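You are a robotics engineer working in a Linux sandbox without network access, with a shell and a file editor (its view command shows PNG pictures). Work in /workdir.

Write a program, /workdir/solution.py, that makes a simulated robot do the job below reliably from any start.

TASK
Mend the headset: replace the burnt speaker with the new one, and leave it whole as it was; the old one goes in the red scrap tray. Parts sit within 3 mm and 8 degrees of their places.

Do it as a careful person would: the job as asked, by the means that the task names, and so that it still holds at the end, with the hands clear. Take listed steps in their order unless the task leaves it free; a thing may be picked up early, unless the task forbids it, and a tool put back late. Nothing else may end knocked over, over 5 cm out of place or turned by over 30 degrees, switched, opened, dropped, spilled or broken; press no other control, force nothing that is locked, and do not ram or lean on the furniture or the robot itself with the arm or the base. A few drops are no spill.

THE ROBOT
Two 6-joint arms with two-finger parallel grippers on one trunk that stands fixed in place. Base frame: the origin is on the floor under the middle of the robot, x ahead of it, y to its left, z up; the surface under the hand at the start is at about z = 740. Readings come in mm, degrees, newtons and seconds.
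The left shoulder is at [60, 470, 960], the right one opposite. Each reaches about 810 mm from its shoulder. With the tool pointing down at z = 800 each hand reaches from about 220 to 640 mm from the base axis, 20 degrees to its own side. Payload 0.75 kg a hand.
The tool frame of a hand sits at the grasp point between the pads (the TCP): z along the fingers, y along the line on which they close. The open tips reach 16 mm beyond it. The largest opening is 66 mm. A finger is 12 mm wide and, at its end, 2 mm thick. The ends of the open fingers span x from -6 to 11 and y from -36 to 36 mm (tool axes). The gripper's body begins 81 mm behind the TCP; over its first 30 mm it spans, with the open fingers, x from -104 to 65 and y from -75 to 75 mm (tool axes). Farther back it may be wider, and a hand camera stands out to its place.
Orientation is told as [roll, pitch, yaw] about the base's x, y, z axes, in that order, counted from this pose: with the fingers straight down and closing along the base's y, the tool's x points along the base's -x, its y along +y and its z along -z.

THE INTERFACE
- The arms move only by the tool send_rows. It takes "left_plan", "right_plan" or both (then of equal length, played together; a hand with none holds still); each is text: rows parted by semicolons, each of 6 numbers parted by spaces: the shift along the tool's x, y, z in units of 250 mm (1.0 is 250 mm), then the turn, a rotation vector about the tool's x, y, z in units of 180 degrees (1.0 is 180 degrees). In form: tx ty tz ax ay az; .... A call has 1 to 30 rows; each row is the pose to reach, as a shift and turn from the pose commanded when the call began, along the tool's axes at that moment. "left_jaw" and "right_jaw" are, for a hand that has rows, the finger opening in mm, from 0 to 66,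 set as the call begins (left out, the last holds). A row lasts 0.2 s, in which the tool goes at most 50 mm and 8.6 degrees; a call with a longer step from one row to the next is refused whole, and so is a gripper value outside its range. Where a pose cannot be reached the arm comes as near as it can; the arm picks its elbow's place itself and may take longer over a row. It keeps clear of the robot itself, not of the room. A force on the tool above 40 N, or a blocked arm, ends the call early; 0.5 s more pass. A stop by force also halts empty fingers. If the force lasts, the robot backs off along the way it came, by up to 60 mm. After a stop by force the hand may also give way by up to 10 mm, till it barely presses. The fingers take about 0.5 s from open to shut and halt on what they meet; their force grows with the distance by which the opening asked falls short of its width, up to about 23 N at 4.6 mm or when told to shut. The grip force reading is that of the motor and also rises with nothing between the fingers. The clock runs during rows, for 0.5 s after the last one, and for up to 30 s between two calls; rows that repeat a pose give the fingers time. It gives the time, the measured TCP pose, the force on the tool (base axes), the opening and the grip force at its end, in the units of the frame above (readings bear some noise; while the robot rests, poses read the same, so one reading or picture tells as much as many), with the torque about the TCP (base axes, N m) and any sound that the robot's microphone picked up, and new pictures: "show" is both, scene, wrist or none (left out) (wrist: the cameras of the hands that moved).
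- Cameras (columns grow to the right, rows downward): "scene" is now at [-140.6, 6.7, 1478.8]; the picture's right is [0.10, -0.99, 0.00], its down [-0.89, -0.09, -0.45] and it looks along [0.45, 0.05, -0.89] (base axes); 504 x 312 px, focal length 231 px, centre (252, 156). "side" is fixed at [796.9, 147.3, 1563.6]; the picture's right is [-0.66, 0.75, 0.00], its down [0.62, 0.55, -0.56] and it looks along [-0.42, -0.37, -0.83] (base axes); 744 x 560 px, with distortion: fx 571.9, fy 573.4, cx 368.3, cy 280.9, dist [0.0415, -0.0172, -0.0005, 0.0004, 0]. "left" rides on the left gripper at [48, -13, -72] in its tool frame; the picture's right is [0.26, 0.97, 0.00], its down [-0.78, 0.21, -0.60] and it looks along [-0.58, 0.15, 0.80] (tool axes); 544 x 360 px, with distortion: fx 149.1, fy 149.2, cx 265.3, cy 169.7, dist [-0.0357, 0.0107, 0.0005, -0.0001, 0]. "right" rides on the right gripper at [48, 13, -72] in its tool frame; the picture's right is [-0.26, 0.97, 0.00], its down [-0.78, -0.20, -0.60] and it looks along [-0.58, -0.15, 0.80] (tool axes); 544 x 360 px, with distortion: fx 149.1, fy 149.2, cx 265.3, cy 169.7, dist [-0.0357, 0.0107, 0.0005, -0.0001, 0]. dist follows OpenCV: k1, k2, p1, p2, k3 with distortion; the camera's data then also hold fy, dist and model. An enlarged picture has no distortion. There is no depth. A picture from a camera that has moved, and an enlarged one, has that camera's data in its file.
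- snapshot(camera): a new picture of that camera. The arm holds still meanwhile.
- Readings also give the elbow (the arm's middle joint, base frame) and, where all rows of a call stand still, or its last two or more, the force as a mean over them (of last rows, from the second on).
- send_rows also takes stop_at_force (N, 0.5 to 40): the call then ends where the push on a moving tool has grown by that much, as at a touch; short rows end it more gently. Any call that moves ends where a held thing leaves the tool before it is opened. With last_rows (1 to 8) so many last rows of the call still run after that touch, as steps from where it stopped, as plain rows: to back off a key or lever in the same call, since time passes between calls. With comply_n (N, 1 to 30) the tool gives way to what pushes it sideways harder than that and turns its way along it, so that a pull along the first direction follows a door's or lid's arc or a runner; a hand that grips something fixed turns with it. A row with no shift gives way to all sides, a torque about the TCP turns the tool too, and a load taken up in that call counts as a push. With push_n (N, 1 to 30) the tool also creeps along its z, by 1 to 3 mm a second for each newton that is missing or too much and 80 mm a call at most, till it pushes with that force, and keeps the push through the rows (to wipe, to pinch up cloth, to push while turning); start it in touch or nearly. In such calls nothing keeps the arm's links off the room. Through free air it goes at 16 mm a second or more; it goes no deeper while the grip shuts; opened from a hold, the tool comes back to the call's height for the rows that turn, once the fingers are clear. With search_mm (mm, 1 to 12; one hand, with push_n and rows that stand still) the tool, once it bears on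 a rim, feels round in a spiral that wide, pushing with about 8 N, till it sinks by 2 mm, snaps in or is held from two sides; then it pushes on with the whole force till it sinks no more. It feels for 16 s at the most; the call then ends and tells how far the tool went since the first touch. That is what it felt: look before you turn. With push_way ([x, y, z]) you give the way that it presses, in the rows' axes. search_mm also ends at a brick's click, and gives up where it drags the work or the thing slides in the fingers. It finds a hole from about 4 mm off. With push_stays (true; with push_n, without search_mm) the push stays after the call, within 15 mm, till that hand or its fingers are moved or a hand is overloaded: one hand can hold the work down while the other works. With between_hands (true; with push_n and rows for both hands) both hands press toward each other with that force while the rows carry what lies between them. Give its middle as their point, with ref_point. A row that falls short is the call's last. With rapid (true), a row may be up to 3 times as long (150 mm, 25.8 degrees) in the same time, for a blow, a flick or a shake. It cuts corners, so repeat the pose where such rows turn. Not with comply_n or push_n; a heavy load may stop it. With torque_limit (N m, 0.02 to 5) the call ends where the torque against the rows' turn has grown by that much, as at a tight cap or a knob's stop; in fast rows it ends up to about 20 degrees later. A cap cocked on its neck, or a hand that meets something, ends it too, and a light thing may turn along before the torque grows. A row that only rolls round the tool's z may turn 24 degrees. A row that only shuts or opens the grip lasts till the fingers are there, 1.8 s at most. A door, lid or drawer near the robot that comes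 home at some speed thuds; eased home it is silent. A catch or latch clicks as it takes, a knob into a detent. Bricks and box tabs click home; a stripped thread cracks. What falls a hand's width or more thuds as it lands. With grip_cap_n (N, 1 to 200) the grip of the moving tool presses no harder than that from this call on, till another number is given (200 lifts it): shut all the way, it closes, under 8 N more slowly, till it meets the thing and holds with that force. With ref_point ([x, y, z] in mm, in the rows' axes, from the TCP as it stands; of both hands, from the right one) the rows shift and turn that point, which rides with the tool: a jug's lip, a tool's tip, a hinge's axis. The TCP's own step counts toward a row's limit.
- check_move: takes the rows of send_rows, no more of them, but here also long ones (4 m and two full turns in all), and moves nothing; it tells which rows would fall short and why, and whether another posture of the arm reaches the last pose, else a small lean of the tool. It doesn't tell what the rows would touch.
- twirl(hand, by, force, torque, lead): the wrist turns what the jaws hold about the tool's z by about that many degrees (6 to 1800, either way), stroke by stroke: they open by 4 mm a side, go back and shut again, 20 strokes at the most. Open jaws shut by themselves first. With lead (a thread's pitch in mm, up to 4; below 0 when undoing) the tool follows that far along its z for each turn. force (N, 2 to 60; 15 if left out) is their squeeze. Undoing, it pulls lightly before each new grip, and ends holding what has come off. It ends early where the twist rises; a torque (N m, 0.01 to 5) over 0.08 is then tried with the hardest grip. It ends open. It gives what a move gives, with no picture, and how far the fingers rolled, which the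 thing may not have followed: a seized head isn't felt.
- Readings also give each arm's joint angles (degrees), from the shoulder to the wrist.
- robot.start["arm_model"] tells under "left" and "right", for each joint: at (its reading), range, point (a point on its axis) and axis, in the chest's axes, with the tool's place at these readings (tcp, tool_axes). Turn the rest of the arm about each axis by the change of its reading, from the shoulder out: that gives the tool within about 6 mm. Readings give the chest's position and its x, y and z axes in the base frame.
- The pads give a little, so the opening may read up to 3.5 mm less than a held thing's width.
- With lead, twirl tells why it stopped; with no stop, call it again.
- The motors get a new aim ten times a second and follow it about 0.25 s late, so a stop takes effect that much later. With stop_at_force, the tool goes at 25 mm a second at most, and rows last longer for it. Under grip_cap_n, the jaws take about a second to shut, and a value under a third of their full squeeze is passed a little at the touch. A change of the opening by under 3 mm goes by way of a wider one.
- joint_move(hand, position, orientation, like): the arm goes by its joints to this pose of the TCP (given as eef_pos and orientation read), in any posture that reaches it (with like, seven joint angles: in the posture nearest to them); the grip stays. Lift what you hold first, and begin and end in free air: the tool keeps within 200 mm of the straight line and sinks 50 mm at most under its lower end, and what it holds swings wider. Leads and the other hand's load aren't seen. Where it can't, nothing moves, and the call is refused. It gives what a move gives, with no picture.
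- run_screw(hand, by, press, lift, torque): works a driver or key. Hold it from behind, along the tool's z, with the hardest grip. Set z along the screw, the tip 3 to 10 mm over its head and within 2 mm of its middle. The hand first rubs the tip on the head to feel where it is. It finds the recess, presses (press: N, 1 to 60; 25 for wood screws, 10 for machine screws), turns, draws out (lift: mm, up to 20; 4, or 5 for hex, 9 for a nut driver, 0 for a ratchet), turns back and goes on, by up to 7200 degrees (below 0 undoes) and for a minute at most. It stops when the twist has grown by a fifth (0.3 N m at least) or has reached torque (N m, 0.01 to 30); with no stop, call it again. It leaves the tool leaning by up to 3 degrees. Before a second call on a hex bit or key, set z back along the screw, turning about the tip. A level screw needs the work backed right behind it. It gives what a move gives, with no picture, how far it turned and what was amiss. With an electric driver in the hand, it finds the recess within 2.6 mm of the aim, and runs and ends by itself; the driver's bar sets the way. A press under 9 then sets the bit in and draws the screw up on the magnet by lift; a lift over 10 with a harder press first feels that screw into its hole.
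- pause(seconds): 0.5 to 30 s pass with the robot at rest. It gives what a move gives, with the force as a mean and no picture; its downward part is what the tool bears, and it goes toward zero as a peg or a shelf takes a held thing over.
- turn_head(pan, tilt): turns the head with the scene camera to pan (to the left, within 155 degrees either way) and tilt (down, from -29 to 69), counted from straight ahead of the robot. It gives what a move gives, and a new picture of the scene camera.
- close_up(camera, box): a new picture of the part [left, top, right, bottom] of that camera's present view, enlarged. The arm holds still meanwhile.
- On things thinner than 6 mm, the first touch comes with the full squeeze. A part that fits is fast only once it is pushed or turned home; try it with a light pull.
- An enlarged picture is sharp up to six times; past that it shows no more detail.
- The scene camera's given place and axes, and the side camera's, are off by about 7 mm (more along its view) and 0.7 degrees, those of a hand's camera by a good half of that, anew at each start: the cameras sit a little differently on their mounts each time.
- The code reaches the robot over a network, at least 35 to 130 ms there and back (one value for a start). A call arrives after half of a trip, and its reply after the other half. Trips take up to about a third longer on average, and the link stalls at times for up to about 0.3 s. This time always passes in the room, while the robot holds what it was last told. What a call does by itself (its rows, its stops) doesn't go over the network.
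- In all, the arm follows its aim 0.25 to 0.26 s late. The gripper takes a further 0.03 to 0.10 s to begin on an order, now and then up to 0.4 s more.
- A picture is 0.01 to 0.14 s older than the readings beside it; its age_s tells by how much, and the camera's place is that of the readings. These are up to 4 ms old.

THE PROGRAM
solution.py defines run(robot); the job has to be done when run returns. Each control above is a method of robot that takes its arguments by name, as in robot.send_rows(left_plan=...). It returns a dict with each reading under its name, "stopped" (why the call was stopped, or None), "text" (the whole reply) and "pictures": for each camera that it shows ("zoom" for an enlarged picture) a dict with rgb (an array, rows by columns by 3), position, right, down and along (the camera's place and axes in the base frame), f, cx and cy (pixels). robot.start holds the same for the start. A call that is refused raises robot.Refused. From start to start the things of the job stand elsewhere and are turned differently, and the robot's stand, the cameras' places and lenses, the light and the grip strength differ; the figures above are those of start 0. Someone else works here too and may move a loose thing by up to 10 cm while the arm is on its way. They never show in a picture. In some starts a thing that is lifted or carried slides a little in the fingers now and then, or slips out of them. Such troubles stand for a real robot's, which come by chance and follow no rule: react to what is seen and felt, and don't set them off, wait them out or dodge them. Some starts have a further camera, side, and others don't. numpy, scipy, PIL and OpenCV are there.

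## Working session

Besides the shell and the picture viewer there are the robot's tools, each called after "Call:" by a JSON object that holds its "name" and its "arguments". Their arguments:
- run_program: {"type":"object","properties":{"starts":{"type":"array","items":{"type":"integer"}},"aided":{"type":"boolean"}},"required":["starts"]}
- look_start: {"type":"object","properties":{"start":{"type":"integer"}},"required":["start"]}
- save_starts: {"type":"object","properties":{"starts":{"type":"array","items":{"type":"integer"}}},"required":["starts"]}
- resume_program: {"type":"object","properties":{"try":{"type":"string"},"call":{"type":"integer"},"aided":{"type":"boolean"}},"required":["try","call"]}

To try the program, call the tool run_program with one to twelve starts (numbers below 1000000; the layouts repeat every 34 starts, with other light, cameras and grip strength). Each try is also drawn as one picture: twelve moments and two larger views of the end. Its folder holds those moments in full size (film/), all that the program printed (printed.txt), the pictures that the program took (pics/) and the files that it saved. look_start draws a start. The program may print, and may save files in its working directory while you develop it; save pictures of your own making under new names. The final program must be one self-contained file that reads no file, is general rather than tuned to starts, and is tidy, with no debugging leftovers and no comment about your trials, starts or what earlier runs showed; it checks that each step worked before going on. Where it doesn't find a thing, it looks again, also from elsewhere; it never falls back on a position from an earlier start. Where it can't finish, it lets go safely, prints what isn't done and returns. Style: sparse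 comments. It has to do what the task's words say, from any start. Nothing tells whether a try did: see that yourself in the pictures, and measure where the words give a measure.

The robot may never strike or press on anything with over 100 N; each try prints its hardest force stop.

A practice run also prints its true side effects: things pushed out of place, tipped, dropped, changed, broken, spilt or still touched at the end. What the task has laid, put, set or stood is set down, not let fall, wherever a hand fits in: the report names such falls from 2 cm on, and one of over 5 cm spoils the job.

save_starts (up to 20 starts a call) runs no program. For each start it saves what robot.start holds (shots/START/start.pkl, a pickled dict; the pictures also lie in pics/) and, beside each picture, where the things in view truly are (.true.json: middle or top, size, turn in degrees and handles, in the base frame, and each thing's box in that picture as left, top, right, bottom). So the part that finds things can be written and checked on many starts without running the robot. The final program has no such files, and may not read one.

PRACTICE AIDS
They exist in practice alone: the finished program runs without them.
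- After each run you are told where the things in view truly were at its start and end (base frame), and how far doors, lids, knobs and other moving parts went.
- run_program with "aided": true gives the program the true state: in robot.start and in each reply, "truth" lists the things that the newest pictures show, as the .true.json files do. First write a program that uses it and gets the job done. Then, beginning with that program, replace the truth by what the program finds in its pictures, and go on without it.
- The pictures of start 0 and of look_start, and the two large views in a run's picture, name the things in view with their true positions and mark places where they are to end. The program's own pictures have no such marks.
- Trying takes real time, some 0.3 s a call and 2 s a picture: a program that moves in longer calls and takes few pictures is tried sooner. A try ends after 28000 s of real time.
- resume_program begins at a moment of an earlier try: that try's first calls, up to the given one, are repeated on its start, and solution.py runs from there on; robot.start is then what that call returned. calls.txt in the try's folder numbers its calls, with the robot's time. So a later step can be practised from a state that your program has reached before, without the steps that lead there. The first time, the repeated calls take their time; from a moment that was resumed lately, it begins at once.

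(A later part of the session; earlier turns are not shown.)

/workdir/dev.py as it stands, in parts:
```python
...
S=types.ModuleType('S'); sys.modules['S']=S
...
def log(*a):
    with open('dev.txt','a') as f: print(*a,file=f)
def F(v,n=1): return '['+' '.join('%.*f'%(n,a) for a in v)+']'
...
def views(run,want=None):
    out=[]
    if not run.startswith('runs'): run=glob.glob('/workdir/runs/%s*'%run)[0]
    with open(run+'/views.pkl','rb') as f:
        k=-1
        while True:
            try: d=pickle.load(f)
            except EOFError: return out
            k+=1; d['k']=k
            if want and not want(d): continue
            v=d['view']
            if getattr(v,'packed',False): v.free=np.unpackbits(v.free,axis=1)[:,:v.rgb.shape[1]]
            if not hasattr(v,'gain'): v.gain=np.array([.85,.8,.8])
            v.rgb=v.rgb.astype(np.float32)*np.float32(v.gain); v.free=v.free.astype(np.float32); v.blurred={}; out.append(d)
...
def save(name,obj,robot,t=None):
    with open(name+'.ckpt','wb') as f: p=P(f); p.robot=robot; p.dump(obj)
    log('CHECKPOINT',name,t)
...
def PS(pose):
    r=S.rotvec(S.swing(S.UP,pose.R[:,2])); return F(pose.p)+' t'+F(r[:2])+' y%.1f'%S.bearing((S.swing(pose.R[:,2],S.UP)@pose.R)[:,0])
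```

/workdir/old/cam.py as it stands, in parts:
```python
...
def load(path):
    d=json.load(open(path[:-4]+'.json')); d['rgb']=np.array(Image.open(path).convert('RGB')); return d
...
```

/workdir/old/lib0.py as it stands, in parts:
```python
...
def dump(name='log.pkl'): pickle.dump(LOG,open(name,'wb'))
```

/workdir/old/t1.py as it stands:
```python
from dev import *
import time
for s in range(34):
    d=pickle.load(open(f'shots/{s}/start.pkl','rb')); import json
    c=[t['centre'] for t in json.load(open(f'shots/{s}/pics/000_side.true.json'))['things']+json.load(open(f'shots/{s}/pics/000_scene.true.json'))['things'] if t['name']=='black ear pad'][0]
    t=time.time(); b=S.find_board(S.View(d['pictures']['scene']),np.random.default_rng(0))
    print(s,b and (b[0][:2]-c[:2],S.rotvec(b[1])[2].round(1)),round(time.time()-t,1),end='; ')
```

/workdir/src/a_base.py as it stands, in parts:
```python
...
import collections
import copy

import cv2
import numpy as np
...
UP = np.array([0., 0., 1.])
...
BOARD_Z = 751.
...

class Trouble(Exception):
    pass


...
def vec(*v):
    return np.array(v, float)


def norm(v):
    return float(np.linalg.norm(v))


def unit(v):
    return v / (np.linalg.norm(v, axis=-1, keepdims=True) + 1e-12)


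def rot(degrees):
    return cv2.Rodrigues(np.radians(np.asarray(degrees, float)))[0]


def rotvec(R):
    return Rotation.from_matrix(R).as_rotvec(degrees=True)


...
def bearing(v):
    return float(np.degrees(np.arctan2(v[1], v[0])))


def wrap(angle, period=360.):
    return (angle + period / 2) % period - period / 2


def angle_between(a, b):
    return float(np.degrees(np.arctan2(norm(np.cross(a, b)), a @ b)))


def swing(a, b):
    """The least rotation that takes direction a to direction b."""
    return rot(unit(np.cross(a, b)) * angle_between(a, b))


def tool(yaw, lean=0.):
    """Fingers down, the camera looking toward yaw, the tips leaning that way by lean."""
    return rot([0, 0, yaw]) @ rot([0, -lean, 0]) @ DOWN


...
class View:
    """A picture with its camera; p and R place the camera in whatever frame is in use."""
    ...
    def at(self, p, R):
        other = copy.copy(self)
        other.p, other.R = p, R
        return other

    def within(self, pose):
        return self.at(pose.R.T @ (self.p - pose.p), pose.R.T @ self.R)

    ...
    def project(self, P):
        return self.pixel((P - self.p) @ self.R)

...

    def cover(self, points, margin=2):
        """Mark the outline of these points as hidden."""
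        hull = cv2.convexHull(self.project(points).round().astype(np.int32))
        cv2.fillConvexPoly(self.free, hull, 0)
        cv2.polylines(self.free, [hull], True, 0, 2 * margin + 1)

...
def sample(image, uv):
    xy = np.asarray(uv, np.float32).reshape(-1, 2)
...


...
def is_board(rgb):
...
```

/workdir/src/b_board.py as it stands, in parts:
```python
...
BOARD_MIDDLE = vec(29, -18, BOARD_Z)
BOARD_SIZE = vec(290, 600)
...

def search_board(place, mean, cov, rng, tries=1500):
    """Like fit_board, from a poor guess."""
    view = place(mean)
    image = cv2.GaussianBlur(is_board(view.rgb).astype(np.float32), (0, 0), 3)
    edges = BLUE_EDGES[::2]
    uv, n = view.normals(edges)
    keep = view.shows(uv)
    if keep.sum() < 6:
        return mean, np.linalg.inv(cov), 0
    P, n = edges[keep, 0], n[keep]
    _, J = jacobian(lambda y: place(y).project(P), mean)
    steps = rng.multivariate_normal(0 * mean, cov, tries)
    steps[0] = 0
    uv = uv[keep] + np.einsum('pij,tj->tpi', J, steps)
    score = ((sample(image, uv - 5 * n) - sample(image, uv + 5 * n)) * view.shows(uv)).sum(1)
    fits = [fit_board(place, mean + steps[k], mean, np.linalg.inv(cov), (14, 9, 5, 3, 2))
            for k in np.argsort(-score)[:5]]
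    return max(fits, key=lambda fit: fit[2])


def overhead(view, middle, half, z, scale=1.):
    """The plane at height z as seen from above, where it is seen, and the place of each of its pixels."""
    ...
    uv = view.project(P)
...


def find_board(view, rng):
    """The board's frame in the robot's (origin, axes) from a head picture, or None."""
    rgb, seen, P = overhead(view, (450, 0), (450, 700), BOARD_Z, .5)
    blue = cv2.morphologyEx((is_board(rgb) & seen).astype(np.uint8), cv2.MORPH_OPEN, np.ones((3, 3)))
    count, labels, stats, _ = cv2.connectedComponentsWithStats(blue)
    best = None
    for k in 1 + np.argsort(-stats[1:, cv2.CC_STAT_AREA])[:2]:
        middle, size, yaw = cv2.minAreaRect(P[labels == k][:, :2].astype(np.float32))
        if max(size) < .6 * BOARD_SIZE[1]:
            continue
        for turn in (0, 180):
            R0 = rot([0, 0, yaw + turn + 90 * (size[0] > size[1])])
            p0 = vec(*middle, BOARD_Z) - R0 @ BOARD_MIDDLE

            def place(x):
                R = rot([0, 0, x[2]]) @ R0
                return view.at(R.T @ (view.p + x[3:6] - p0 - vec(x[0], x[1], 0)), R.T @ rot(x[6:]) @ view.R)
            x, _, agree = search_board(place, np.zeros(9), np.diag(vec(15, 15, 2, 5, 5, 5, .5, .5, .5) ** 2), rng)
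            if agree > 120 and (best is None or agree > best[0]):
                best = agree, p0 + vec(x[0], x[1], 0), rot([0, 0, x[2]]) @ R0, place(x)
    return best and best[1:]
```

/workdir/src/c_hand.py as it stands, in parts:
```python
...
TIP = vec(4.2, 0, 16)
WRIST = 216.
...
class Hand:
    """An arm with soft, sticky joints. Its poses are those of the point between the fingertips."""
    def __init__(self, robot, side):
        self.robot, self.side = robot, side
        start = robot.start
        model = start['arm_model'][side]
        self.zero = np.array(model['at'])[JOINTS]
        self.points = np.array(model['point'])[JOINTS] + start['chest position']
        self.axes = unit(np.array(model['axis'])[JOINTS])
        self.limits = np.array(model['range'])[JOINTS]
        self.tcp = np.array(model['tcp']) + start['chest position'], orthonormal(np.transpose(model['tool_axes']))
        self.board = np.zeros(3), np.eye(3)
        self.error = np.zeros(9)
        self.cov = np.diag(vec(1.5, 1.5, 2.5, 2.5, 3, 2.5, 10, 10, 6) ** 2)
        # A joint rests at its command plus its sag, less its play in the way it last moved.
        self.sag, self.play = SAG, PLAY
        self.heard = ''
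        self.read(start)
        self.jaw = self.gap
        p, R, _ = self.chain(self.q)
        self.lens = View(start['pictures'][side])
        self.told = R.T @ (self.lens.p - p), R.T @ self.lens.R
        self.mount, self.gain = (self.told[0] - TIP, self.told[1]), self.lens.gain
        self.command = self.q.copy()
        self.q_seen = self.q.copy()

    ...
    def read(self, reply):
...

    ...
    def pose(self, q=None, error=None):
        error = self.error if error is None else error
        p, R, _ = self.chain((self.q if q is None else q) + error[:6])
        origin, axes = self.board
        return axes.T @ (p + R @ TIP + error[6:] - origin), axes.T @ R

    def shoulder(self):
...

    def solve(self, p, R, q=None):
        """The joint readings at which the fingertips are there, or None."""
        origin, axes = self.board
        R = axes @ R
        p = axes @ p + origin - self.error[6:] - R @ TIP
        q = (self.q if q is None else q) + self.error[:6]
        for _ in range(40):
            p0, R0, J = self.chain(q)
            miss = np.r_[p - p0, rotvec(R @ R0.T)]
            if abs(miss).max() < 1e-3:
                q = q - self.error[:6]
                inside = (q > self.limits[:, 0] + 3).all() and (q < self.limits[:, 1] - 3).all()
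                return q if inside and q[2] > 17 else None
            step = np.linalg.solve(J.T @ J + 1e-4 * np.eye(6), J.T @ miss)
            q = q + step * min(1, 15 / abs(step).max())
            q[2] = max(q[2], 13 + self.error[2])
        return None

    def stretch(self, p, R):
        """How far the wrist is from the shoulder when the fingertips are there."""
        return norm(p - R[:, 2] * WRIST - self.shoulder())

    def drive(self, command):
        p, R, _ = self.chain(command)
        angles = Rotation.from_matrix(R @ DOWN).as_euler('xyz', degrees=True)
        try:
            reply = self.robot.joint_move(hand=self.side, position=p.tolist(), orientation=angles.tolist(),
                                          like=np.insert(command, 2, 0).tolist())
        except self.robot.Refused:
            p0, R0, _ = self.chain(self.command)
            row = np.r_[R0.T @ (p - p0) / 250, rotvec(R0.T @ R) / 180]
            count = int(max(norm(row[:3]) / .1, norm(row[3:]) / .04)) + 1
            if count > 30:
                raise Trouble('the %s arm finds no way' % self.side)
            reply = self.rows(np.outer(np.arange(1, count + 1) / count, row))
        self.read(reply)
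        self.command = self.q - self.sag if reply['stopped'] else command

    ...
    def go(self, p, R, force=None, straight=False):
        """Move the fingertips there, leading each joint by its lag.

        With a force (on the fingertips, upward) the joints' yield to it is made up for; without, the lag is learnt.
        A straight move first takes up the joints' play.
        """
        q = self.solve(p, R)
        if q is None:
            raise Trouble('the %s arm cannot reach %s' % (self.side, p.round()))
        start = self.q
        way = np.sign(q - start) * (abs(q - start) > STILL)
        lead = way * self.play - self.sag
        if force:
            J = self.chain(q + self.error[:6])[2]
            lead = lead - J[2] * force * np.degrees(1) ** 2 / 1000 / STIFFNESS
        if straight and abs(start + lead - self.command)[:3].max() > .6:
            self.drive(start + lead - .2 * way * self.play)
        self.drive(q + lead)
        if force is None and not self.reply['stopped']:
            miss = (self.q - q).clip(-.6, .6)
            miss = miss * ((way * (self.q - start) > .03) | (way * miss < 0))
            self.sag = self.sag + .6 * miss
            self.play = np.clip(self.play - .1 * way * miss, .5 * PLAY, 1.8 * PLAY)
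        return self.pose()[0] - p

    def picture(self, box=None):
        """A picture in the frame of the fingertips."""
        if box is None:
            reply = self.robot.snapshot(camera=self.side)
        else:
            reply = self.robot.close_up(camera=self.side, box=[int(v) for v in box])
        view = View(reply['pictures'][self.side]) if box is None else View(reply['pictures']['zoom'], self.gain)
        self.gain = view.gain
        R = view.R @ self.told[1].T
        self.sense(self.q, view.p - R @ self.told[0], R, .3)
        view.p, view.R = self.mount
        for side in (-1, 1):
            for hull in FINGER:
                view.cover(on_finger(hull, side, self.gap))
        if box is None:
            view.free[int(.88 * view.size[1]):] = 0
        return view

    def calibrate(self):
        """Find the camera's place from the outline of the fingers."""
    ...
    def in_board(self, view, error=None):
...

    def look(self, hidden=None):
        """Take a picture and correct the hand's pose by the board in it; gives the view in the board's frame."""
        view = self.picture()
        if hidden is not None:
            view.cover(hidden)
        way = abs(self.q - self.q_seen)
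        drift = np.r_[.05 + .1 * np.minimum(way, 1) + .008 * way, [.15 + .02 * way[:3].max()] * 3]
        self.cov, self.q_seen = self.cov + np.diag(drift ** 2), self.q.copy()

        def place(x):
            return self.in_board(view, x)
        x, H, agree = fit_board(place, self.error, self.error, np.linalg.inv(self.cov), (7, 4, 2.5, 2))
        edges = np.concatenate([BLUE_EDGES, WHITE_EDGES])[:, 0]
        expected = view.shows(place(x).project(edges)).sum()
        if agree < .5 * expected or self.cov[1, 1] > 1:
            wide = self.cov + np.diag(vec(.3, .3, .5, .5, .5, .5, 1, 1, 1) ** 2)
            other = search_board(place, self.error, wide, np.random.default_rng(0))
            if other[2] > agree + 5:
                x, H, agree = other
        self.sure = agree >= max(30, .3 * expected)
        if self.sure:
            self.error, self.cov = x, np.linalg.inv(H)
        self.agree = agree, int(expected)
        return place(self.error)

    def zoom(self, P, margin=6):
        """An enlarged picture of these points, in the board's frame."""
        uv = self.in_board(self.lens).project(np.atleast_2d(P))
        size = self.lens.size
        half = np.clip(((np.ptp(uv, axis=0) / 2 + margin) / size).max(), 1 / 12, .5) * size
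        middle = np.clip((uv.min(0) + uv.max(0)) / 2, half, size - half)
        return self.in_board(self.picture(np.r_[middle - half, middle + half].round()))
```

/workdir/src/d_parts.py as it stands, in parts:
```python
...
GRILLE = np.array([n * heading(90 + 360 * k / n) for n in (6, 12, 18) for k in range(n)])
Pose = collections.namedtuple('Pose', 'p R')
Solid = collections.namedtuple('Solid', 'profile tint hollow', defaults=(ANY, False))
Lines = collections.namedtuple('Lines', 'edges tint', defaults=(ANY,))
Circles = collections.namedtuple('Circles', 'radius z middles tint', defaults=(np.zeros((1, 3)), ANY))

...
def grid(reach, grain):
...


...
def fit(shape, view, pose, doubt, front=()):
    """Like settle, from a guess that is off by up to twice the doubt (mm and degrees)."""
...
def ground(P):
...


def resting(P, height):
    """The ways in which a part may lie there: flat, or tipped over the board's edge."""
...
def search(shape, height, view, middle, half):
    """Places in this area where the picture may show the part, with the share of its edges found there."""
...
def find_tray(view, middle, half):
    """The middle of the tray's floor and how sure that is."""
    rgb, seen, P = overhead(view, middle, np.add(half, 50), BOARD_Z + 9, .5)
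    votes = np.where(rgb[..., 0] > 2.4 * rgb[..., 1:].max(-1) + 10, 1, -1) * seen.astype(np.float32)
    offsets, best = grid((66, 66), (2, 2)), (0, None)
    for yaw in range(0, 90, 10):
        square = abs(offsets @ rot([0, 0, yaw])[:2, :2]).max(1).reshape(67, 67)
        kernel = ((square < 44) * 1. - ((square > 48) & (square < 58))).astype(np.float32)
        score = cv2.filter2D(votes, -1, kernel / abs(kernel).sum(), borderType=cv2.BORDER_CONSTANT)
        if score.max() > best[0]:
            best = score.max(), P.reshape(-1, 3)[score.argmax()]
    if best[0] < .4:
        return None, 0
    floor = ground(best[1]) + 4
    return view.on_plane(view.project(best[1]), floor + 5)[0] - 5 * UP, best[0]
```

View /workdir/pics/m1.png

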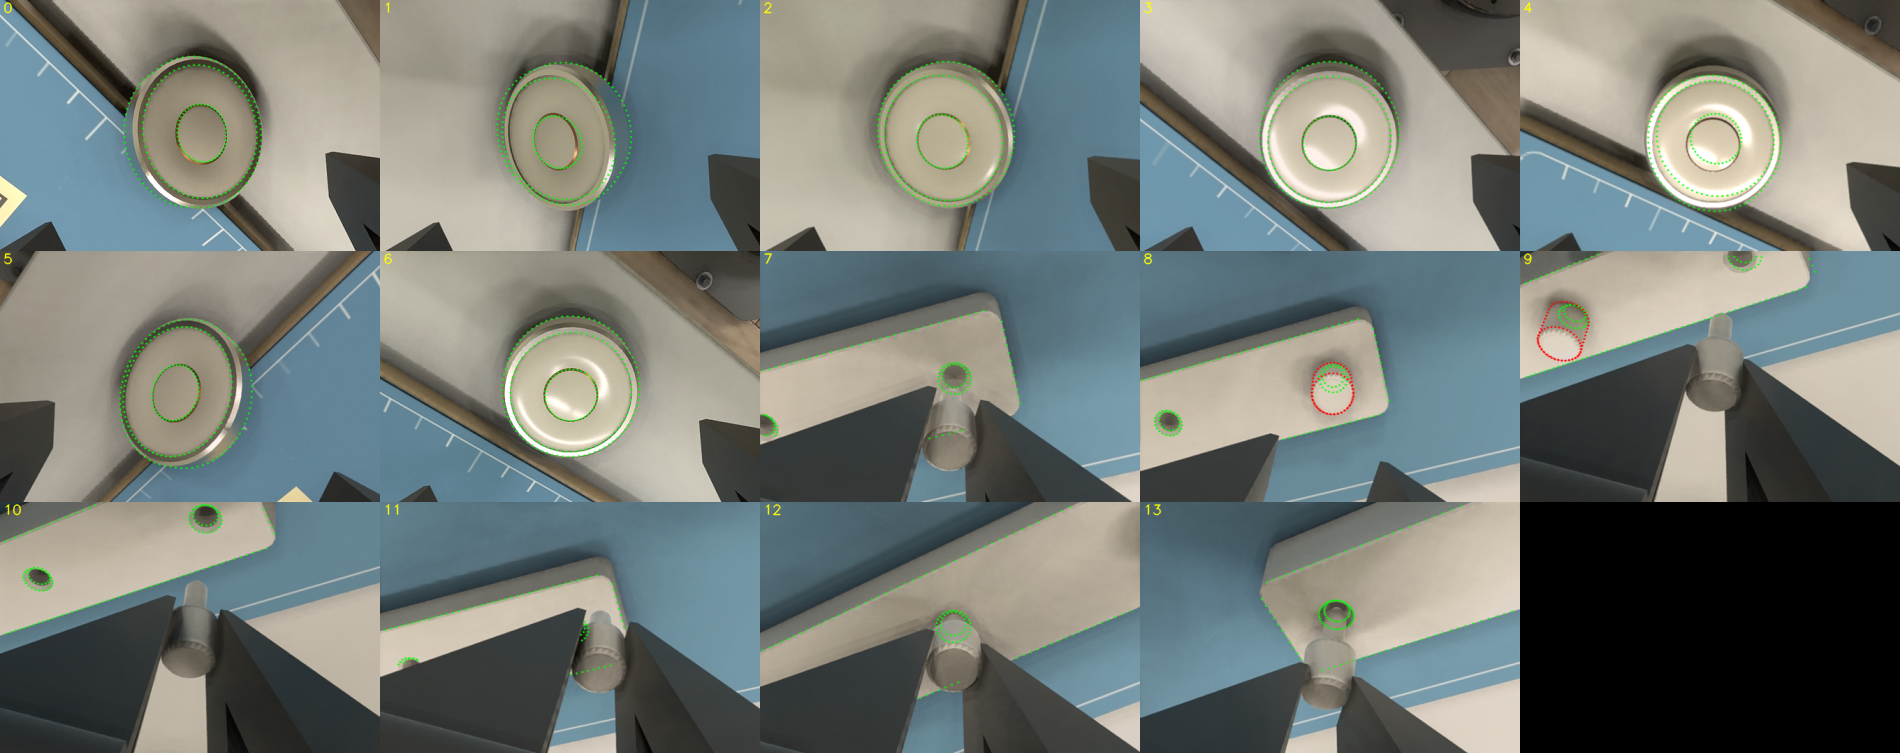

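```bash
cd /workdir && cat > t7.py <<'E'
from t1 import *
for s in (0,1,5,12,13,23,27):
    V=views('runs/036_start%d'%s)
    for d in V:
        v=d['view']
        if d['tag']=='head': T=d['truth']
        if d['k']==1 or d['tag']=='tray':
            P=T['red scrap tray'][0]; rgb,seen,_=overhead(v,P[:2],(28,28),760); c=rgb[seen]; r=c[:,0]/c[:,1:].max(1)
            out='%d %s tray %s ratio %s'%(s,d['tag'],np.median(c,0).round(),np.percentile(r,(5,50,95)))
            if d['k']==1:
                rgb,seen,_=overhead(v,(0,-138),(8,8),781); c=rgb[seen]; out+=' screen %s'%np.median(c,0).round()
                rgb,seen,_=overhead(v,T['new speaker'][0][:2],(8,8),T['new speaker'][0][2]+6); c=rgb[seen]; out+=' spk %s'%np.median(c,0).round()
            print(out)
# start 22
import pickle
st=pickle.load(open('shots/22/start.pkl','rb')); v=View(st['pictures']['scene']); print(v.gain, find_board(v,np.random.default_rng(0)) is None)
E
python3 t7.py; ls runs/036_start22/pics; python3 - <<'E'
import sys; sys.path.insert(0,'/workdir')
from PIL import Image
import glob
f=sorted(glob.glob('/workdir/runs/036_start22/pics/*scene.png'))[-1]; i=Image.open(f); i.resize((i.width*2,i.height*2)).save('/workdir/pics/m1.png')
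import numpy as np; a=np.array(i); print(f,a.shape)
E
```

```text
0 headzoom tray [200.  66.  57.] ratio [2.66 2.98 3.2 ] screen [125.  65.  58.] spk [158. 147. 121.]
0 tray tray [298. 133. 120.] ratio [2.09 2.29 2.74]
1 headzoom tray [214.  84.  76.] ratio [2.25 2.38 2.93] screen [132.  70.  64.] spk [175. 164. 139.]
1 tray tray [309. 140. 128.] ratio [2.06 2.21 2.39]
5 headzoom tray [228.  85.  75.] ratio [2.36 2.49 2.99] screen [137.  72.  64.] spk [219. 207. 172.]
5 tray tray [277. 111. 100.] ratio [2.35 2.49 2.71]
12 headzoom tray [196.  75.  68.] ratio [2.14 2.56 2.93] screen [123.  67.  62.] spk [203. 194. 172.]
12 tray tray [289. 139. 128.] ratio [1.93 2.09 2.31]
13 headzoom tray [206.  81.  73.] ratio [2.17 2.46 2.88] screen [130.  68.  62.] spk [210. 195. 167.]
13 tray tray [201.  87.  79.] ratio [2.15 2.32 2.51]
23 headzoom tray [213.  83.  74.] ratio [2.29 2.54 3.09] screen [136.  71.  64.] spk [190. 174. 148.]
23 tray tray [171.  71.  64.] ratio [2.26 2.42 2.56]
27 headzoom tray [225.  70.  59.] ratio [2.74 3.21 3.37] screen [141.  73.  66.] spk [234. 216. 183.]
27 tray tray [230.  86.  76.] ratio [2.42 2.66 2.98]
[1.12 1.08 1.06] True
000_left.json
000_left.png
000_right.json
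000_right.png
000_scene.json
000_scene.png
000_side.json
000_side.png
003_scene.json
003_scene.png
/workdir/runs/036_start22/pics/003_scene.png (312, 504, 3)
```

View /workdir/pics/m1.png

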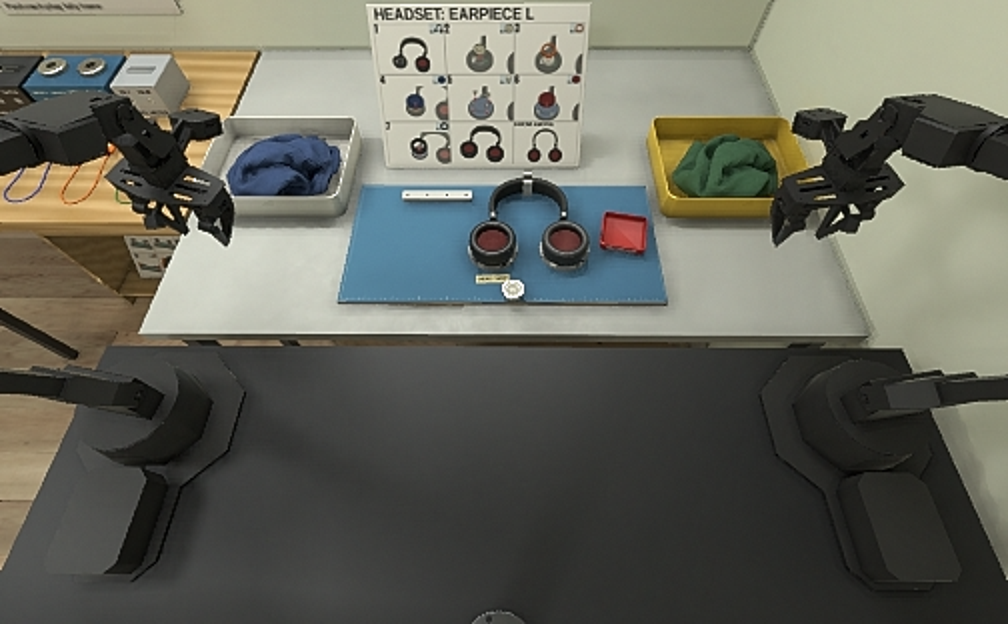

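```bash
cd /workdir && cat > t8.py <<'E'
from t1 import *
import json
from PIL import Image
pic=json.load(open('runs/036_start22/pics/003_scene.json')); pic['rgb']=np.array(Image.open('runs/036_start22/pics/003_scene.png'))
v=View(pic)
old=S.search_board
def sb(*a,**k):
    r=old(*a,**k); print(r[0],r[2]); return r
S.search_board=sb
rgb,seen,P=overhead(v,(450,0),(450,700),751,.5)
blue = cv2.morphologyEx((is_board(rgb) & seen).astype(np.uint8), cv2.MORPH_OPEN, np.ones((3, 3)))
count, labels, stats, _ = cv2.connectedComponentsWithStats(blue)
for k in 1 + np.argsort(-stats[1:, cv2.CC_STAT_AREA])[:2]: print(cv2.minAreaRect(P[labels == k][:, :2].astype(np.float32)))
print(find_board(v,np.random.default_rng(0)))
E
python3 t8.py
```

```text
((452.0, 149.0), (298.0, 280.0), 90.0)
((452.99993896484375, -137.0), (277.99993896484375, 309.99993896484375), 0.0)
None
```

```bash
cd /workdir && python3 - <<'E'
s=open('/workdir/src/b_board.py').read()
a=s.index("    count, labels, stats")
s=s[:a]+'''    for bridge in (1, 9, 17, 29):
        joined = cv2.morphologyEx(blue, cv2.MORPH_CLOSE, np.ones((bridge, bridge)))
        _, labels, stats, _ = cv2.connectedComponentsWithStats(joined)
        if len(stats) < 2:
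            return None
        inside = labels == 1 + stats[1:, cv2.CC_STAT_AREA].argmax()
        middle, size, yaw = cv2.minAreaRect(P[inside][:, :2].astype(np.float32))
        if abs(np.sort(size) - BOARD_SIZE).max() > 60:
            continue
        fits = []
        for turn in (0, 180):
            R0 = rot([0, 0, yaw + turn + 90 * (size[0] > size[1])])
            p0 = vec(*middle, BOARD_Z) - R0 @ BOARD_MIDDLE

            def place(x):
                R = rot([0, 0, x[2]]) @ R0
                return view.at(R.T @ (view.p + x[3:6] - p0 - vec(x[0], x[1], 0)), R.T @ rot(x[6:]) @ view.R)
            x, _, agree = search_board(place, np.zeros(9), np.diag(vec(15, 15, 2, 5, 5, 5, .5, .5, .5) ** 2))
            fits.append((agree, p0 + vec(x[0], x[1], 0), rot([0, 0, x[2]]) @ R0, place(x)))
        agree, origin, axes, placed = max(fits, key=lambda fit: fit[0])
        if agree > 120:
            return Pose(origin, axes), placed
    return None
'''
s=s.replace("def find_board(view, rng):\n    \"\"\"The board's frame in the robot's (origin, axes) from a head picture, or None.\"\"\"","def find_board(view):\n    \"\"\"The board's frame in the robot's, and the head's view in the board's frame; or None.\"\"\"")
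s=s.replace("def search_board(place, mean, cov, rng, tries=1500):","def search_board(place, mean, cov):").replace("steps = rng.multivariate_normal(0 * mean, cov, tries)","steps = np.random.default_rng(0).multivariate_normal(0 * mean, cov, 1500)")
open('/workdir/src/b_board.py','w').write(s)
s=open('/workdir/src/c_hand.py').read()
s=s.replace("search_board(place, self.error, wide, np.random.default_rng(0))","search_board(place, self.error, wide)")
open('/workdir/src/c_hand.py','w').write(s)
s=open('/workdir/src/d_parts.py').read()
s=s.replace("Pose = collections.namedtuple('Pose', 'p R')\n","").replace("rgb[..., 0] > 2.4 * rgb[..., 1:].max(-1) + 10","rgb[..., 0] > 1.7 * rgb[..., 1:].max(-1) + 25")
open('/workdir/src/d_parts.py','w').write(s)
s=open('/workdir/src/a_base.py').read()
s=s.replace("\n\nclass Trouble(","Pose = collections.namedtuple('Pose', 'p R')\n\n\nclass Trouble(",1)
open('/workdir/src/a_base.py','w').write(s)
E
cat > t8.py <<'E'
from t1 import *
import json
from PIL import Image
old=S.search_board; log=[]
def sb(*a,**k):
    r=old(*a,**k); log.append(r[2]); return r
S.search_board=sb
for f in sorted(glob.glob('runs/036_start*/pics/003_scene.json')):
    pic=json.load(open(f)); pic['rgb']=np.array(Image.open(f[:-4]+'png')); log.clear()
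    r=find_board(View(pic)); print(f[5:17],r and (r[0].p,round(bearing(r[0].R[:,0]),1)),log)
out=[]
for k in range(34):
    st=pickle.load(open(f'shots/{k}/start.pkl','rb')); log.clear(); r=find_board(View(st['pictures']['scene'])); out.append(f"{k}:{r and round(bearing(r[0].R[:,0]))}{log}")
print(' '.join(out))
E
python3 t8.py
```

```text
036_start0/p (array([423.45, -86.42,   0.  ]), -0.6) [243, 362]
036_start1/p (array([380.32, -26.59,   0.  ]), 0.4) [367, 246]
036_start12/ (array([432.28,  16.47,   0.  ]), -0.2) [242, 366]
036_start13/ (array([447.7 ,  21.78,   0.  ]), 0.1) [209, 323]
036_start22/ (array([435.59,  23.89,   0.  ]), -0.2) [235, 351]
036_start23/ (array([430.94,  19.35,   0.  ]), -0.1) [218, 337]
036_start27/ (array([420.25,  23.08,   0.  ]), -0.7) [231, 340]
036_start5/p (array([429.7 ,  30.74,   0.  ]), 0.1) [231, 350]
0:-1[242, 359] 1:0[374, 248] 2:0[318, 198] 3:0[225, 348] 4:0[229, 346] 5:0[232, 352] 6:0[227, 338] 7:0[227, 314] 8:-1[242, 342] 9:-1[228, 339] 10:0[336, 229] 11:0[304, 208] 12:0[348, 232] 13:0[221, 321] 14:0[231, 340] 15:0[217, 333] 16:0[229, 344] 17:0[228, 349] 18:0[296, 179] 19:0[335, 225] 20:0[239, 366] 21:-1[232, 341] 22:0[235, 349] 23:0[301, 199] 24:0[330, 214] 25:0[214, 336] 26:-1[220, 300] 27:-1[231, 307] 28:0[342, 231] 29:1[213, 333] 30:1[324, 219] 31:-1[222, 336] 32:0[223, 317] 33:-1[226, 348]
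```

```bash
cd /workdir && python3 - <<'E'
s=open('/workdir/src/c_hand.py').read()
s=s.replace("self.board = np.zeros(3), np.eye(3)","self.board = Pose(np.zeros(3), np.eye(3))")
s=s.replace("        return axes.T @ (p + R @ TIP + error[6:] - origin), axes.T @ R\n","        return Pose(axes.T @ (p + R @ TIP + error[6:] - origin), axes.T @ R)\n")
s=s.replace("""                q = q - self.error[:6]
                inside""","""                q = wrap(q - self.error[:6])
                inside""")
a=s.index("    def stretch(self, p, R):"); b=s.index("    def drive(self")
s=s[:a]+s[b:]
s=s.replace("        self.heard = ''\n","        self.heard, self.out, self.known = '', True, False\n")
s=s.replace('''    def picture(self, box=None):''','''    def reach(self, p, R, within):
        for _ in range(3):
            miss = self.go(p, R)
            if norm(miss * (1, 1, .4)) < within:
                break

    def picture(self, box=None):''')
s=s.replace('''    def look(self, hidden=None):
        """Take a picture and correct the hand's pose by the board in it; gives the view in the board's frame."""
        view = self.picture()
        if hidden is not None:
            view.cover(hidden)
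''','''    def look(self):
        """Take a picture and correct the hand's pose by the board in it; gives the view in the board's frame."""
        view = self.picture()
''')
s=s.replace('''        self.sure = agree >= max(30, .3 * expected)
        if self.sure:
            self.error, self.cov = x, np.linalg.inv(H)
''','''        if agree >= max(30, .3 * expected):
            self.error, self.cov, self.known = x, np.linalg.inv(H), True
''')
s=s.replace('''        uv = self.in_board(self.lens).project(np.atleast_2d(P))
        size = self.lens.size
        half = np.clip(((np.ptp(uv, axis=0) / 2 + margin) / size).max(), 1 / 12, .5) * size
        middle = np.clip((uv.min(0) + uv.max(0)) / 2, half, size - half)
        return self.in_board(self.picture(np.r_[middle - half, middle + half].round()))
''','''        return self.in_board(self.picture(self.in_board(self.lens).box(P)))
''').replace("def zoom(self, P, margin=6):","def zoom(self, P):")
s=s.replace("self.robot.close_up(camera=self.side, box=[int(v) for v in box])","self.robot.close_up(camera=self.side, box=[int(round(v)) for v in box])")
open('/workdir/src/c_hand.py','w').write(s)
s=open('/workdir/src/a_base.py').read()
s=s.replace('''    def cover(self, points''','''    def box(self, P):
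        """The part of the picture to enlarge for these points."""
        uv = self.project(P)
        half = np.clip(((np.ptp(uv, axis=0) / 2 + 3) / self.size).max(), 1 / 12, .5) * self.size
        middle = np.clip((uv.min(0) + uv.max(0)) / 2, half, self.size - half)
        return [int(round(v)) for v in np.r_[middle - half, middle + half]]

    def cover(self, points''')
s=s.replace('''def tool(yaw, lean=0.):''','''def level(R):
    """The tilt that this orientation has, and the yaw that is left."""
    tilt = swing(UP, R[:, 2])
    return tilt, bearing((tilt.T @ R)[:, 0])


def compose(a, b):
    return Pose(a.p + a.R @ b.p, a.R @ b.R)


def inverse(a):
    return Pose(-a.R.T @ a.p, a.R.T)


def shifted(pose, step):
    return Pose(pose.p + pose.R @ step, pose.R)


def tool(yaw, lean=0.):''')
s=s.replace("import copy\n","import copy\nimport itertools\n")
open('/workdir/src/a_base.py','w').write(s)
E
cat > src/e_plan.py <<'E'


# ---------------------------------------------------------------- choosing a grip

class Part:
    """A part of the headset. Its pose is that of its middle; seat and hold are counted from the cup's face and it."""

    def __init__(self, name, shape, radius, height, seat, width, opening, hold, snaps=False, spins=False, tone=0):
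        self.name, self.shape, self.radius, self.height, self.seat = name, shape, radius, height, seat
        self.width, self.opening, self.hold = width, opening, hold
        self.snaps, self.spins, self.tone = snaps, spins, tone
        self.pose, self.where = Pose(UP * CUP_Z + seat, np.eye(3)), 'cup'

    def rim(self, pose=None, margin=0):
        p, R = pose or self.pose
        return np.concatenate([SPOKES[::6] * (self.radius + margin) + UP * s * self.height / 2
                               for s in (-1, 1)]) @ R.T + p

    def block(self):
        return [*self.pose.p[:2], self.radius, self.rim()[:, 2].max()]


CUP_Z = 767.
YAWS = np.arange(0, 360, 10)
LEANS = np.arange(-24, 37, 4)
Grip = collections.namedtuple('Grip', 'cost hand held turn')
# Things to keep clear of are upright cylinders: x, y, radius and top.
HEADSET = np.array([(0, 0, 50, 760), (0, -138, 50, 795), (48, 0, 12, 772), (48, -138, 12, 772)]
                   + [(x, -69 + s * y, 16, 793) for s in (-1, 1)
                      for x, y in ((76, 69), (96, 68), (116, 62), (134, 52), (149, 38), (159, 21), (163, 0))]
                   + [(RACK[0], RACK[1] + y, 13, RACK[2]) for y in range(-60, 61, 10)], float)


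def hand_points(gap):
    points = [(65, y, -88) for y in (-30, 0, 30)] + [(-104, y, -97) for y in (-40, 0, 40)]
    points += [(x, y, -97) for x in (-30, 30) for y in (-75, 75)]
    for d in (0, 3, 6, 9, 14, 22, 32, 44, 56):
        section = [(4.9 + .2 * d, 0), (-4.9 - .36 * d, 0), (0, 0), (4.9 + .2 * d, 2 + .44 * d),
                   (-4.9 - .36 * d, 2 + .44 * d), (0, 2 + .44 * d)]
        points += [(x, s * (gap / 2 + y), -d) for x, y in section for s in (-1, 1)]
    return np.array(points, float)


def holds(part):
    """Ways to hold a level part: the fingertips' places and turns about its middle (kind by yaw), and their costs."""
    is_pin = part.shape is PIN
    sides = (-36, 36) if part.shape is PAD else (0,)
    p, R, cost = [], [], []
    for lean, side, ahead in itertools.product(LEANS, sides, (-3, -1.5, 0, 1.5, 3, 4.5) if is_pin else (0,)):
        sin, cos = np.sin(np.radians(lean)), np.cos(np.radians(lean))
        off_pad = abs(ahead * cos - 3 * sin) * is_pin
        if off_pad < 3.6:
            p.append(vec(ahead, side, part.hold + 3.5 * abs(sin) * (not is_pin)))
            R.append(tool(0, lean))
            cost.append(((lean - (16 if is_pin else 4)) / 14) ** 2 + (off_pad / 1.8) ** 2)
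    turns = np.array([rot([0, 0, yaw]) for yaw in YAWS])
    return np.einsum('yij,kj->kyi', turns, p), np.einsum('yij,kjl->kyil', turns, R), np.array(cost)[:, None]


def crowding(part, p, R, blocks):
    """The cost of how near the hand comes to other things in these poses."""
    points = np.concatenate([hand_points(part.opening), hand_points(part.width)[12:40]])
    P = (p[..., None, :] + points @ np.swapaxes(R, -1, -2)).astype(np.float32)
    low = (P[..., 2] - ground(P)).min(-1)
    clear = np.full(p.shape[:-1], 9.)
    for x, y, radius, top in blocks[np.linalg.norm(blocks[:, :2] - p[0, 0, :2], axis=1) < blocks[:, 2] + 170]:
        gap = np.maximum(np.hypot(P[..., 0] - x, P[..., 1] - y) - radius, 2 * (P[..., 2] - top))
        clear = np.minimum(clear, gap.min(-1))
    return ((4 - clear).clip(0) / 1.7) ** 2 + 30 * (1 - clear).clip(0) + 30 * (.3 - low).clip(0)


def strain(hand, p, R):
    """The cost of these poses to the arm: a long reach, or a wrist turned far from straight."""
    arm = p - R[..., 2] * WRIST - hand.shoulder()
    reach = np.linalg.norm(arm, axis=-1)
    twist = np.degrees(np.arccos((unit(arm[..., :2]) * -unit(R[..., :2, 0])).sum(-1).clip(-1, 1)))
    return ((reach - 540).clip(0) / 18) ** 2 + 3 * (reach - 588).clip(0) + (twist / 90) ** 2 + (twist - 150).clip(0)


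def efforts(hands, part, pose, blocks):
    """For each hand, the cost of each hold on the part in this pose."""
    p, R, cost = holds(part)
    tilt = level(pose.R)[0]
    p, R = p @ tilt.T + pose.p, tilt @ R
    slant = np.degrees(np.arccos(-R[..., 2, 2].clip(-1, 1)))
    cost = cost / 2 + crowding(part, p, R, blocks) + ((slant - 25).clip(0) / 8) ** 2 + (8 * R[..., 2, 1]) ** 2
    return np.array([cost + strain(hand, p, R) for hand in hands])


def choose(hands, part, goal, here, there):
    """The cheapest grip that suits both ends of a carry, and the turn about the vertical between them."""
    p, R, _ = holds(part)
    yaw = level(part.pose.R)[1]
    turns = wrap(YAWS) if part.spins else [wrap(level(goal.R)[1] - yaw)]
    total = np.stack([here + np.roll(there, -int(round(turn / 10)), -1) + abs(turn) / 120 for turn in turns], -1)
    for index in np.argsort(total, axis=None)[:60]:
        h, kind, k, t = np.unravel_index(index, total.shape)
        held = inverse(compose(Pose(np.zeros(3), rot([0, 0, -yaw])), Pose(p[kind, k], R[kind, k])))
        end = Pose(goal.p, level(goal.R)[0] @ rot([0, 0, yaw + turns[t]]))
        if all(hands[h].solve(*compose(pose, inverse(held))) is not None for pose in (part.pose, end)):
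            return Grip(total[h, kind, k, t], hands[h], held, turns[t])
    return Grip(np.inf, None, None, 0)
E
cat > src/f_job.py <<'E'


# ---------------------------------------------------------------- the job

class Lost(Exception):
    """The part is not in the fingers, or not where it was thought to be."""


class Job:
    def __init__(self, robot):
        self.robot = robot
        self.hands = [Hand(robot, side) for side in ('left', 'right')]
        self.cup, self.rack = Pose(UP * CUP_Z, np.eye(3)), Pose(RACK, np.eye(3))
        self.pad = Part('ear pad', PAD, 44, 26, 13 * UP, 16, 32, 5, snaps=True, tone=-1)
        self.screen = Part('dust screen', SCREEN, 27.5, 7, 10 * UP, 55, 66, -1.8, snaps=True)
        self.pins = [Part('pin', PIN, 4.5, 19, c + 2.5 * UP, 9, 18, 3.7, snaps=True, spins=True) for c in CORNERS]
        self.plate = Part('plate', PLATE, 39, 12, 6 * UP, 51, 62, 0)
        self.gasket = Part('gasket', GASKET, 23, 7, 7 * UP, 46, 57, -1.5)
        self.old = Part('burnt speaker', SPEAKER, 20, 14, UP, 40, 51, 1.2, spins=True, tone=-1)
        self.new = Part('new speaker', SPEAKER, 20, 14, UP, 40, 51, 1.2, spins=True, tone=1)
        self.new.where = 'unknown'
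        self.parts = [self.pad, self.screen, *self.pins, self.plate, self.gasket, self.old, self.new]
        self.head = self.tray = self.holding = None
        self.slots = {}

    # ------------------------------------------------------------ what is where

    def seat(self, part):
        return shifted(self.cup, part.seat)

    def slot(self, pin):
        return shifted(self.rack, RACK_HOLES[self.slots[pin]] - .3 * UP)

    def blocks(self, but=None):
        blocks = [(*self.cup.p[:2], 41.5, self.cup.p[2])]
        if self.tray is not None:
            blocks += [(*(self.tray + 50 * u)[:2], 9, self.tray[2] + 16) for u in SPOKES[::3]]
        for part in self.parts:
            if part is self.plate and part is not but:
                x, y, _, top = part.block()
                blocks += [(x, y, 25.5, top), (x, y, 39, top - 9.5)]
            elif part is not but and part.where != 'unknown':
                blocks.append(part.block())
        return np.r_[HEADSET, blocks]

    def set_cup(self, pose):
        self.cup = pose
        for part in self.parts:
            if part.where == 'cup':
                part.pose = self.seat(part)

    def see_cup(self, view, front=(), doubt=(1.5, 1.5, 1.5, 1, 1, 1.5)):
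        """Measure the cup by its face, or by the plate on it."""
        front = list(front)
        for part in self.parts:
            if part.where == 'cup' and part is not self.plate:
                front.append((part.shape[:2] if part in self.pins else part.shape, part.pose))
            elif part.where == 'cup':
                pose, share = fit(PLATE, view, part.pose, doubt, front)
                pose = shifted(pose, -part.seat)
                break
        else:
            pose, share = fit(CUP, view, self.cup, doubt, front)
        if share > .5:
            self.set_cup(pose)
        return share > .5

    def see_rack(self, view, front=()):
        pins = [pin for pin in self.pins if pin.where == 'rack']
        front = list(front) + [(PIN[:2], pin.pose) for pin in pins]
        pose, share = fit(RACK_TOP, view, self.rack, (1.5, 1.5, 1.5, .7, .7, .7), front)
        if share > .5:
            self.rack = pose
            for pin in pins:
                pin.pose = self.slot(pin)
        return share > .5

    def looks_right(self, part, view, pose):
        top = sample(view.rgb, view.project(SPOKES * part.radius * .72 @ pose.R.T + shifted(pose, UP * 6).p))
        return part.tone * (np.median(top[:, 0]) - 125) >= 0

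    def identify(self, part, view, near):
        """Fit a loose part whose tilt and turn are not known."""
        yaw = level(near.R)[1]
        guesses = [near] + [Pose(p, R @ rot([0, 0, yaw])) for p, R in resting(near.p, part.height)]
        doubt = vec(4, 4, 3, 8, 8, .1)
        if part is self.plate:
            guesses = [Pose(p, R @ rot([0, 0, turn])) for p, R in guesses for turn in (0, -60, 60)]
            doubt[5] = 15
        pose, share = max((fit(part.shape, view, guess, doubt) for guess in guesses), key=lambda result: result[1])
        if share > .55 and self.looks_right(part, view, pose):
            part.pose, part.where = pose, 'loose'
            return True
        return False

    def hunt(self, part, view, zoom, middle, half):
        """Search a view for the part, and check the likeliest places in enlarged pictures."""
        found = [result for result in search(part.shape, part.height, view, middle, half)
                 if result[1] > .35 and self.looks_right(part, view, result[0])
                 and norm((result[0].p - OTHER_CUP)[:2]) > 30]
        tried = []
        for pose, _ in sorted(found, key=lambda result: -result[1]):
            if len(tried) < 3 and all(norm(pose.p - p) > 15 for p in tried):
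                tried.append(pose.p)
                pose = Pose(pose.p, pose.R @ rot([0, 0, level(part.pose.R)[1]]))
                if self.identify(part, zoom(part.rim(pose, 10)), pose):
                    return True
        return False

    def head_zoom(self, P):
        view = View(self.robot.close_up(camera='scene', box=self.head.box(P))['pictures']['zoom'], self.head.gain)
        return view.at(self.head.p, self.head_turn @ view.R)

    def overviews(self):
        """Pictures of the whole workplace with a way to enlarge them: from the head, then from the hands."""
        self.withdraw()
        for y in (-200, 110):
            yield self.head_zoom(vec(-25, y, BOARD_Z) + SPOKES * (160, 200, 0)), self.head_zoom
        for hand, y in zip(self.hands[::-1] * 2, (-270, 190, -100, 30)):
            self.travel(hand, self.station(hand, vec(-20, y, 0)))
            yield hand.look(), hand.zoom

    def locate(self, part, hand=None):
        if hand and self.hunt(part, hand.look(), hand.zoom, part.pose.p, (120, 120)):
            return
        for view, zoom in self.overviews():
            if self.hunt(part, view, zoom, vec(-30, -40, 0), (160, 360)):
                return
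        raise Trouble('the %s is nowhere to be seen' % part.name)

    def locate_tray(self):
        for view, _ in self.overviews():
            tray, _ = find_tray(view, (0, -40), (200, 400))
            if tray is not None:
                self.tray = tray
                return
        raise Trouble('the scrap tray is nowhere to be seen')

    def survey(self):
        self.withdraw()
        for pan, tilt in ((0, 60), (0, 50), (15, 55), (-15, 55), (0, 40)):
            view = View(self.robot.turn_head(pan=pan, tilt=tilt)['pictures']['scene'])
            found = find_board(view)
            if found:
                break
        else:
            raise Trouble('the board with the headset is nowhere to be seen')
        board, self.head = found
        self.head_turn = self.head.R @ view.R.T
        for hand in self.hands:
            hand.board = board
        self.locate_tray()
        self.locate(self.new)

    # ------------------------------------------------------------ moving about

    def station(self, hand, P):
        """A pose high over this place."""
        arm = (P - hand.shoulder()) * (1, 1, 0)
        return Pose((hand.shoulder() + unit(arm) * min(norm(arm), 540)) * (1, 1, 0) + 860 * UP, tool(bearing(arm)))

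    def withdraw(self, but=None):
        for hand, side in zip(self.hands, (1, -1)):
            if hand.out and hand is not but:
                p, R = hand.pose()
                if p[2] < 850:
                    hand.go(vec(p[0], p[1], 850), R, straight=True)
                hand.go(*compose(inverse(hand.board), Pose(vec(300, side * 430, 930), tool(-15 * side))))
                hand.out = False

    def enter(self, hand, P):
        """Bring a hand from its rest to the board, and let it learn where it is."""
        self.withdraw(but=hand)
        hand.out = True
        p, R = self.station(hand, P)
        hand.go(p + 20 * UP, R)
        if not hand.known:
            for turn in (0, 20, -20):
                if hand.calibrate():
                    break
                hand.go(p + 20 * UP, rot([0, 0, turn]) @ R)
        for step in (0 * UP, 40 * UP, vec(-60, 0, 20), vec(-60, 0, 80)):
            hand.go(p + step, R)
            hand.look()
            if hand.known:
                return
        raise Trouble('the %s hand does not see the board' % hand.side)

    def check_hold(self, hand):
        part = self.holding
        if part:
            part.pose = compose(hand.pose(), self.held)
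            if not part.width - 5 < hand.gap < part.width + 3:
                self.holding = None
                raise Lost

    def travel(self, hand, pose):
        """Go there over whatever lies between, no higher than need be."""
        if not hand.out:
            self.enter(hand, pose.p)
        start, q = hand.pose(), hand.solve(*pose)
        if q is None:
            raise Trouble('the %s arm cannot reach %s' % (hand.side, pose.p.round()))
        if norm((pose.p - start.p)[:2]) > 8 or norm(rotvec(pose.R @ start.R.T)) > 12:
            count = int(max(norm(pose.p - start.p) / 160, abs(q - hand.q).max() / 70)) + 1
            path = [hand.pose(hand.q + (q - hand.q) * t) for t in np.linspace(0, 1, 6 * count + 1)]
            points = hand_points(hand.gap)
            if self.holding:
                points = np.r_[points, self.holding.rim(self.held)]
            P = np.concatenate([points @ R.T + p * (1, 1, 0) for p, R in path])
            blocks = self.blocks(self.holding)
            near = np.linalg.norm(P[:, None, :2] - blocks[:, :2], axis=-1) < blocks[:, 2] + 10
            z = (np.where(near, blocks[:, 3], BOARD_Z).max(1) - P[:, 2]).max() + 13
            if start.p[2] < z - 3:
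                hand.go(vec(*start.p[:2], z), start.R, straight=True)
                self.check_hold(hand)
            for p, R in path[6::6]:
                hand.go(vec(*p[:2], max(z, pose.p[2], min(p[2], z + 25))), R)
                self.check_hold(hand)
        if norm(hand.pose().p - pose.p) > 2:
            hand.go(*pose)
            self.check_hold(hand)

    def lower(self, hand, pose, step=5):
        """Go down to the pose in short steps; gives the height at which something held the hand up."""
        above = hand.pose().p[2] - pose.p[2]
        for height in np.linspace(above, 0, int(max(above, 0) / step) + 2)[1:]:
            miss = hand.go(pose.p + height * UP, pose.R, force=0)
            if miss[2] > 2.5:
                break
        return height + miss[2]

    def rise(self, hand, heights):
        p, R = hand.pose()
        for height in heights:
            hand.go(p + height * UP, R, straight=True)
            self.check_hold(hand)

    def work(self, hand, pose, way, limit, travel):
        """Pull (way 1) or push (-1) along a vertical, ever harder, till a catch gives or the hand has gone so far."""
        hand.heard, force = '', 1.
        for _ in range(30):
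            z = hand.pose().p[2]
            if 'pop' in hand.heard or 'snap' in hand.heard or force > limit or (z - pose.p[2]) * way > travel:
                break
            miss = hand.go(vec(*pose.p[:2], z + 1.8 * way), pose.R, force=-way * force)
            force = max(0, force - way * miss[2])
            self.check_hold(hand)
        hand.go(vec(*pose.p[:2], hand.pose().p[2]), pose.R, force=0)
        return ('pop' if way > 0 else 'snap') in hand.heard

    # ------------------------------------------------------------ taking and putting

    def plan(self, part, goal):
        blocks = self.blocks(part)
        return choose(self.hands, part, goal, *(efforts(self.hands, part, pose, blocks) for pose in (part.pose, goal)))

    def measure(self, hand, part):
        """Fit the part where it should be, in a close picture."""
        if part in self.pins and part.where in ('cup', 'rack'):
            view = hand.zoom(part.rim(margin=26))
            if not (self.see_cup if part.where == 'cup' else self.see_rack)(view):
                return False
            pose, share = fit(PIN[:2], view, part.pose, (.6, .6, .4, 1, 1, .1))
            part.pose = Pose(pose.p, part.pose.R)
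            return share > .4
        view = hand.zoom(part.rim(margin=8 if part.radius > 30 or part.where != 'cup' else 45 - part.radius))
        if part.where != 'cup':
            return self.identify(part, view, part.pose)
        if part is not self.pad and self.see_cup(view, doubt=(2, 2, 2, 1, 1, 3)) and part is self.plate:
            return True
        pose, share = fit(part.shape, view, part.pose, (2, 2, 2, 1.5, 1.5, .1))
        if part is self.pad and share > .4:
            self.set_cup(Pose(shifted(pose, -part.seat).p, self.cup.R))
        part.pose = Pose(pose.p, part.pose.R)
        return share > .4

    def pick(self, part, goal):
        """Take the part with a grip that suits its goal, and draw it clear; gives the hand and the goal, turned."""
        for _ in range(5):
            grip = self.plan(part, goal)
            if grip.hand is None or grip.cost > 150:
                raise Trouble('no hand gets at the %s' % part.name)
            hand, before = grip.hand, part.pose
            pose = compose(part.pose, inverse(grip.held))
            above = part.block()[3] - pose.p[2] + 10
            self.travel(hand, Pose(pose.p + above * UP, pose.R))
            if abs(hand.gap - part.opening) > 2:
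                hand.grip(part.opening)
            hand.look()
            if not self.measure(hand, part):
                raise Lost
            if norm(part.pose.p - before.p) < 7 and norm(rotvec(part.pose.R @ before.R.T)) < 7:
                break
        pose = compose(part.pose, inverse(grip.held))
        hand.reach(pose.p + (above - 6) * UP, pose.R, .7 if part in self.pins else 1.2)
        if self.lower(hand, pose, 7) > 3:
            self.rise(hand, [above])
            raise Lost
        if part in self.pins and self.measure(hand, part):
            pose = compose(part.pose, inverse(grip.held))
        if norm((hand.pose().p - pose.p) * (1, 1, .6)) > (.6 if part in self.pins else 1.3):
            hand.reach(*pose, .6)
        hand.grip(0, 25 if part in self.pins else 15, 7)
        self.holding, self.held = part, compose(inverse(hand.pose()), part.pose)
        self.check_hold(hand)
        was, part.where = part.where, 'hand'
        if was == 'cup' and part.snaps:
            if not self.work(hand, hand.pose(), 1, 20, 20):
                self.holding, part.where = None, was
                self.release(hand, part)
                raise Lost
            self.rise(hand, [5])
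        else:
            self.rise(hand, [4, 9, 15] if was != 'loose' else [8])
        return hand, Pose(goal.p, level(goal.R)[0] @ rot([0, 0, level(before.R)[1] + grip.turn]))

    def release(self, hand, part):
        self.holding = None
        hand.grip(part.opening - 3)
        self.rise(hand, [5, part.height / 2 - part.hold + 12])

    def see_held(self, hand, view):
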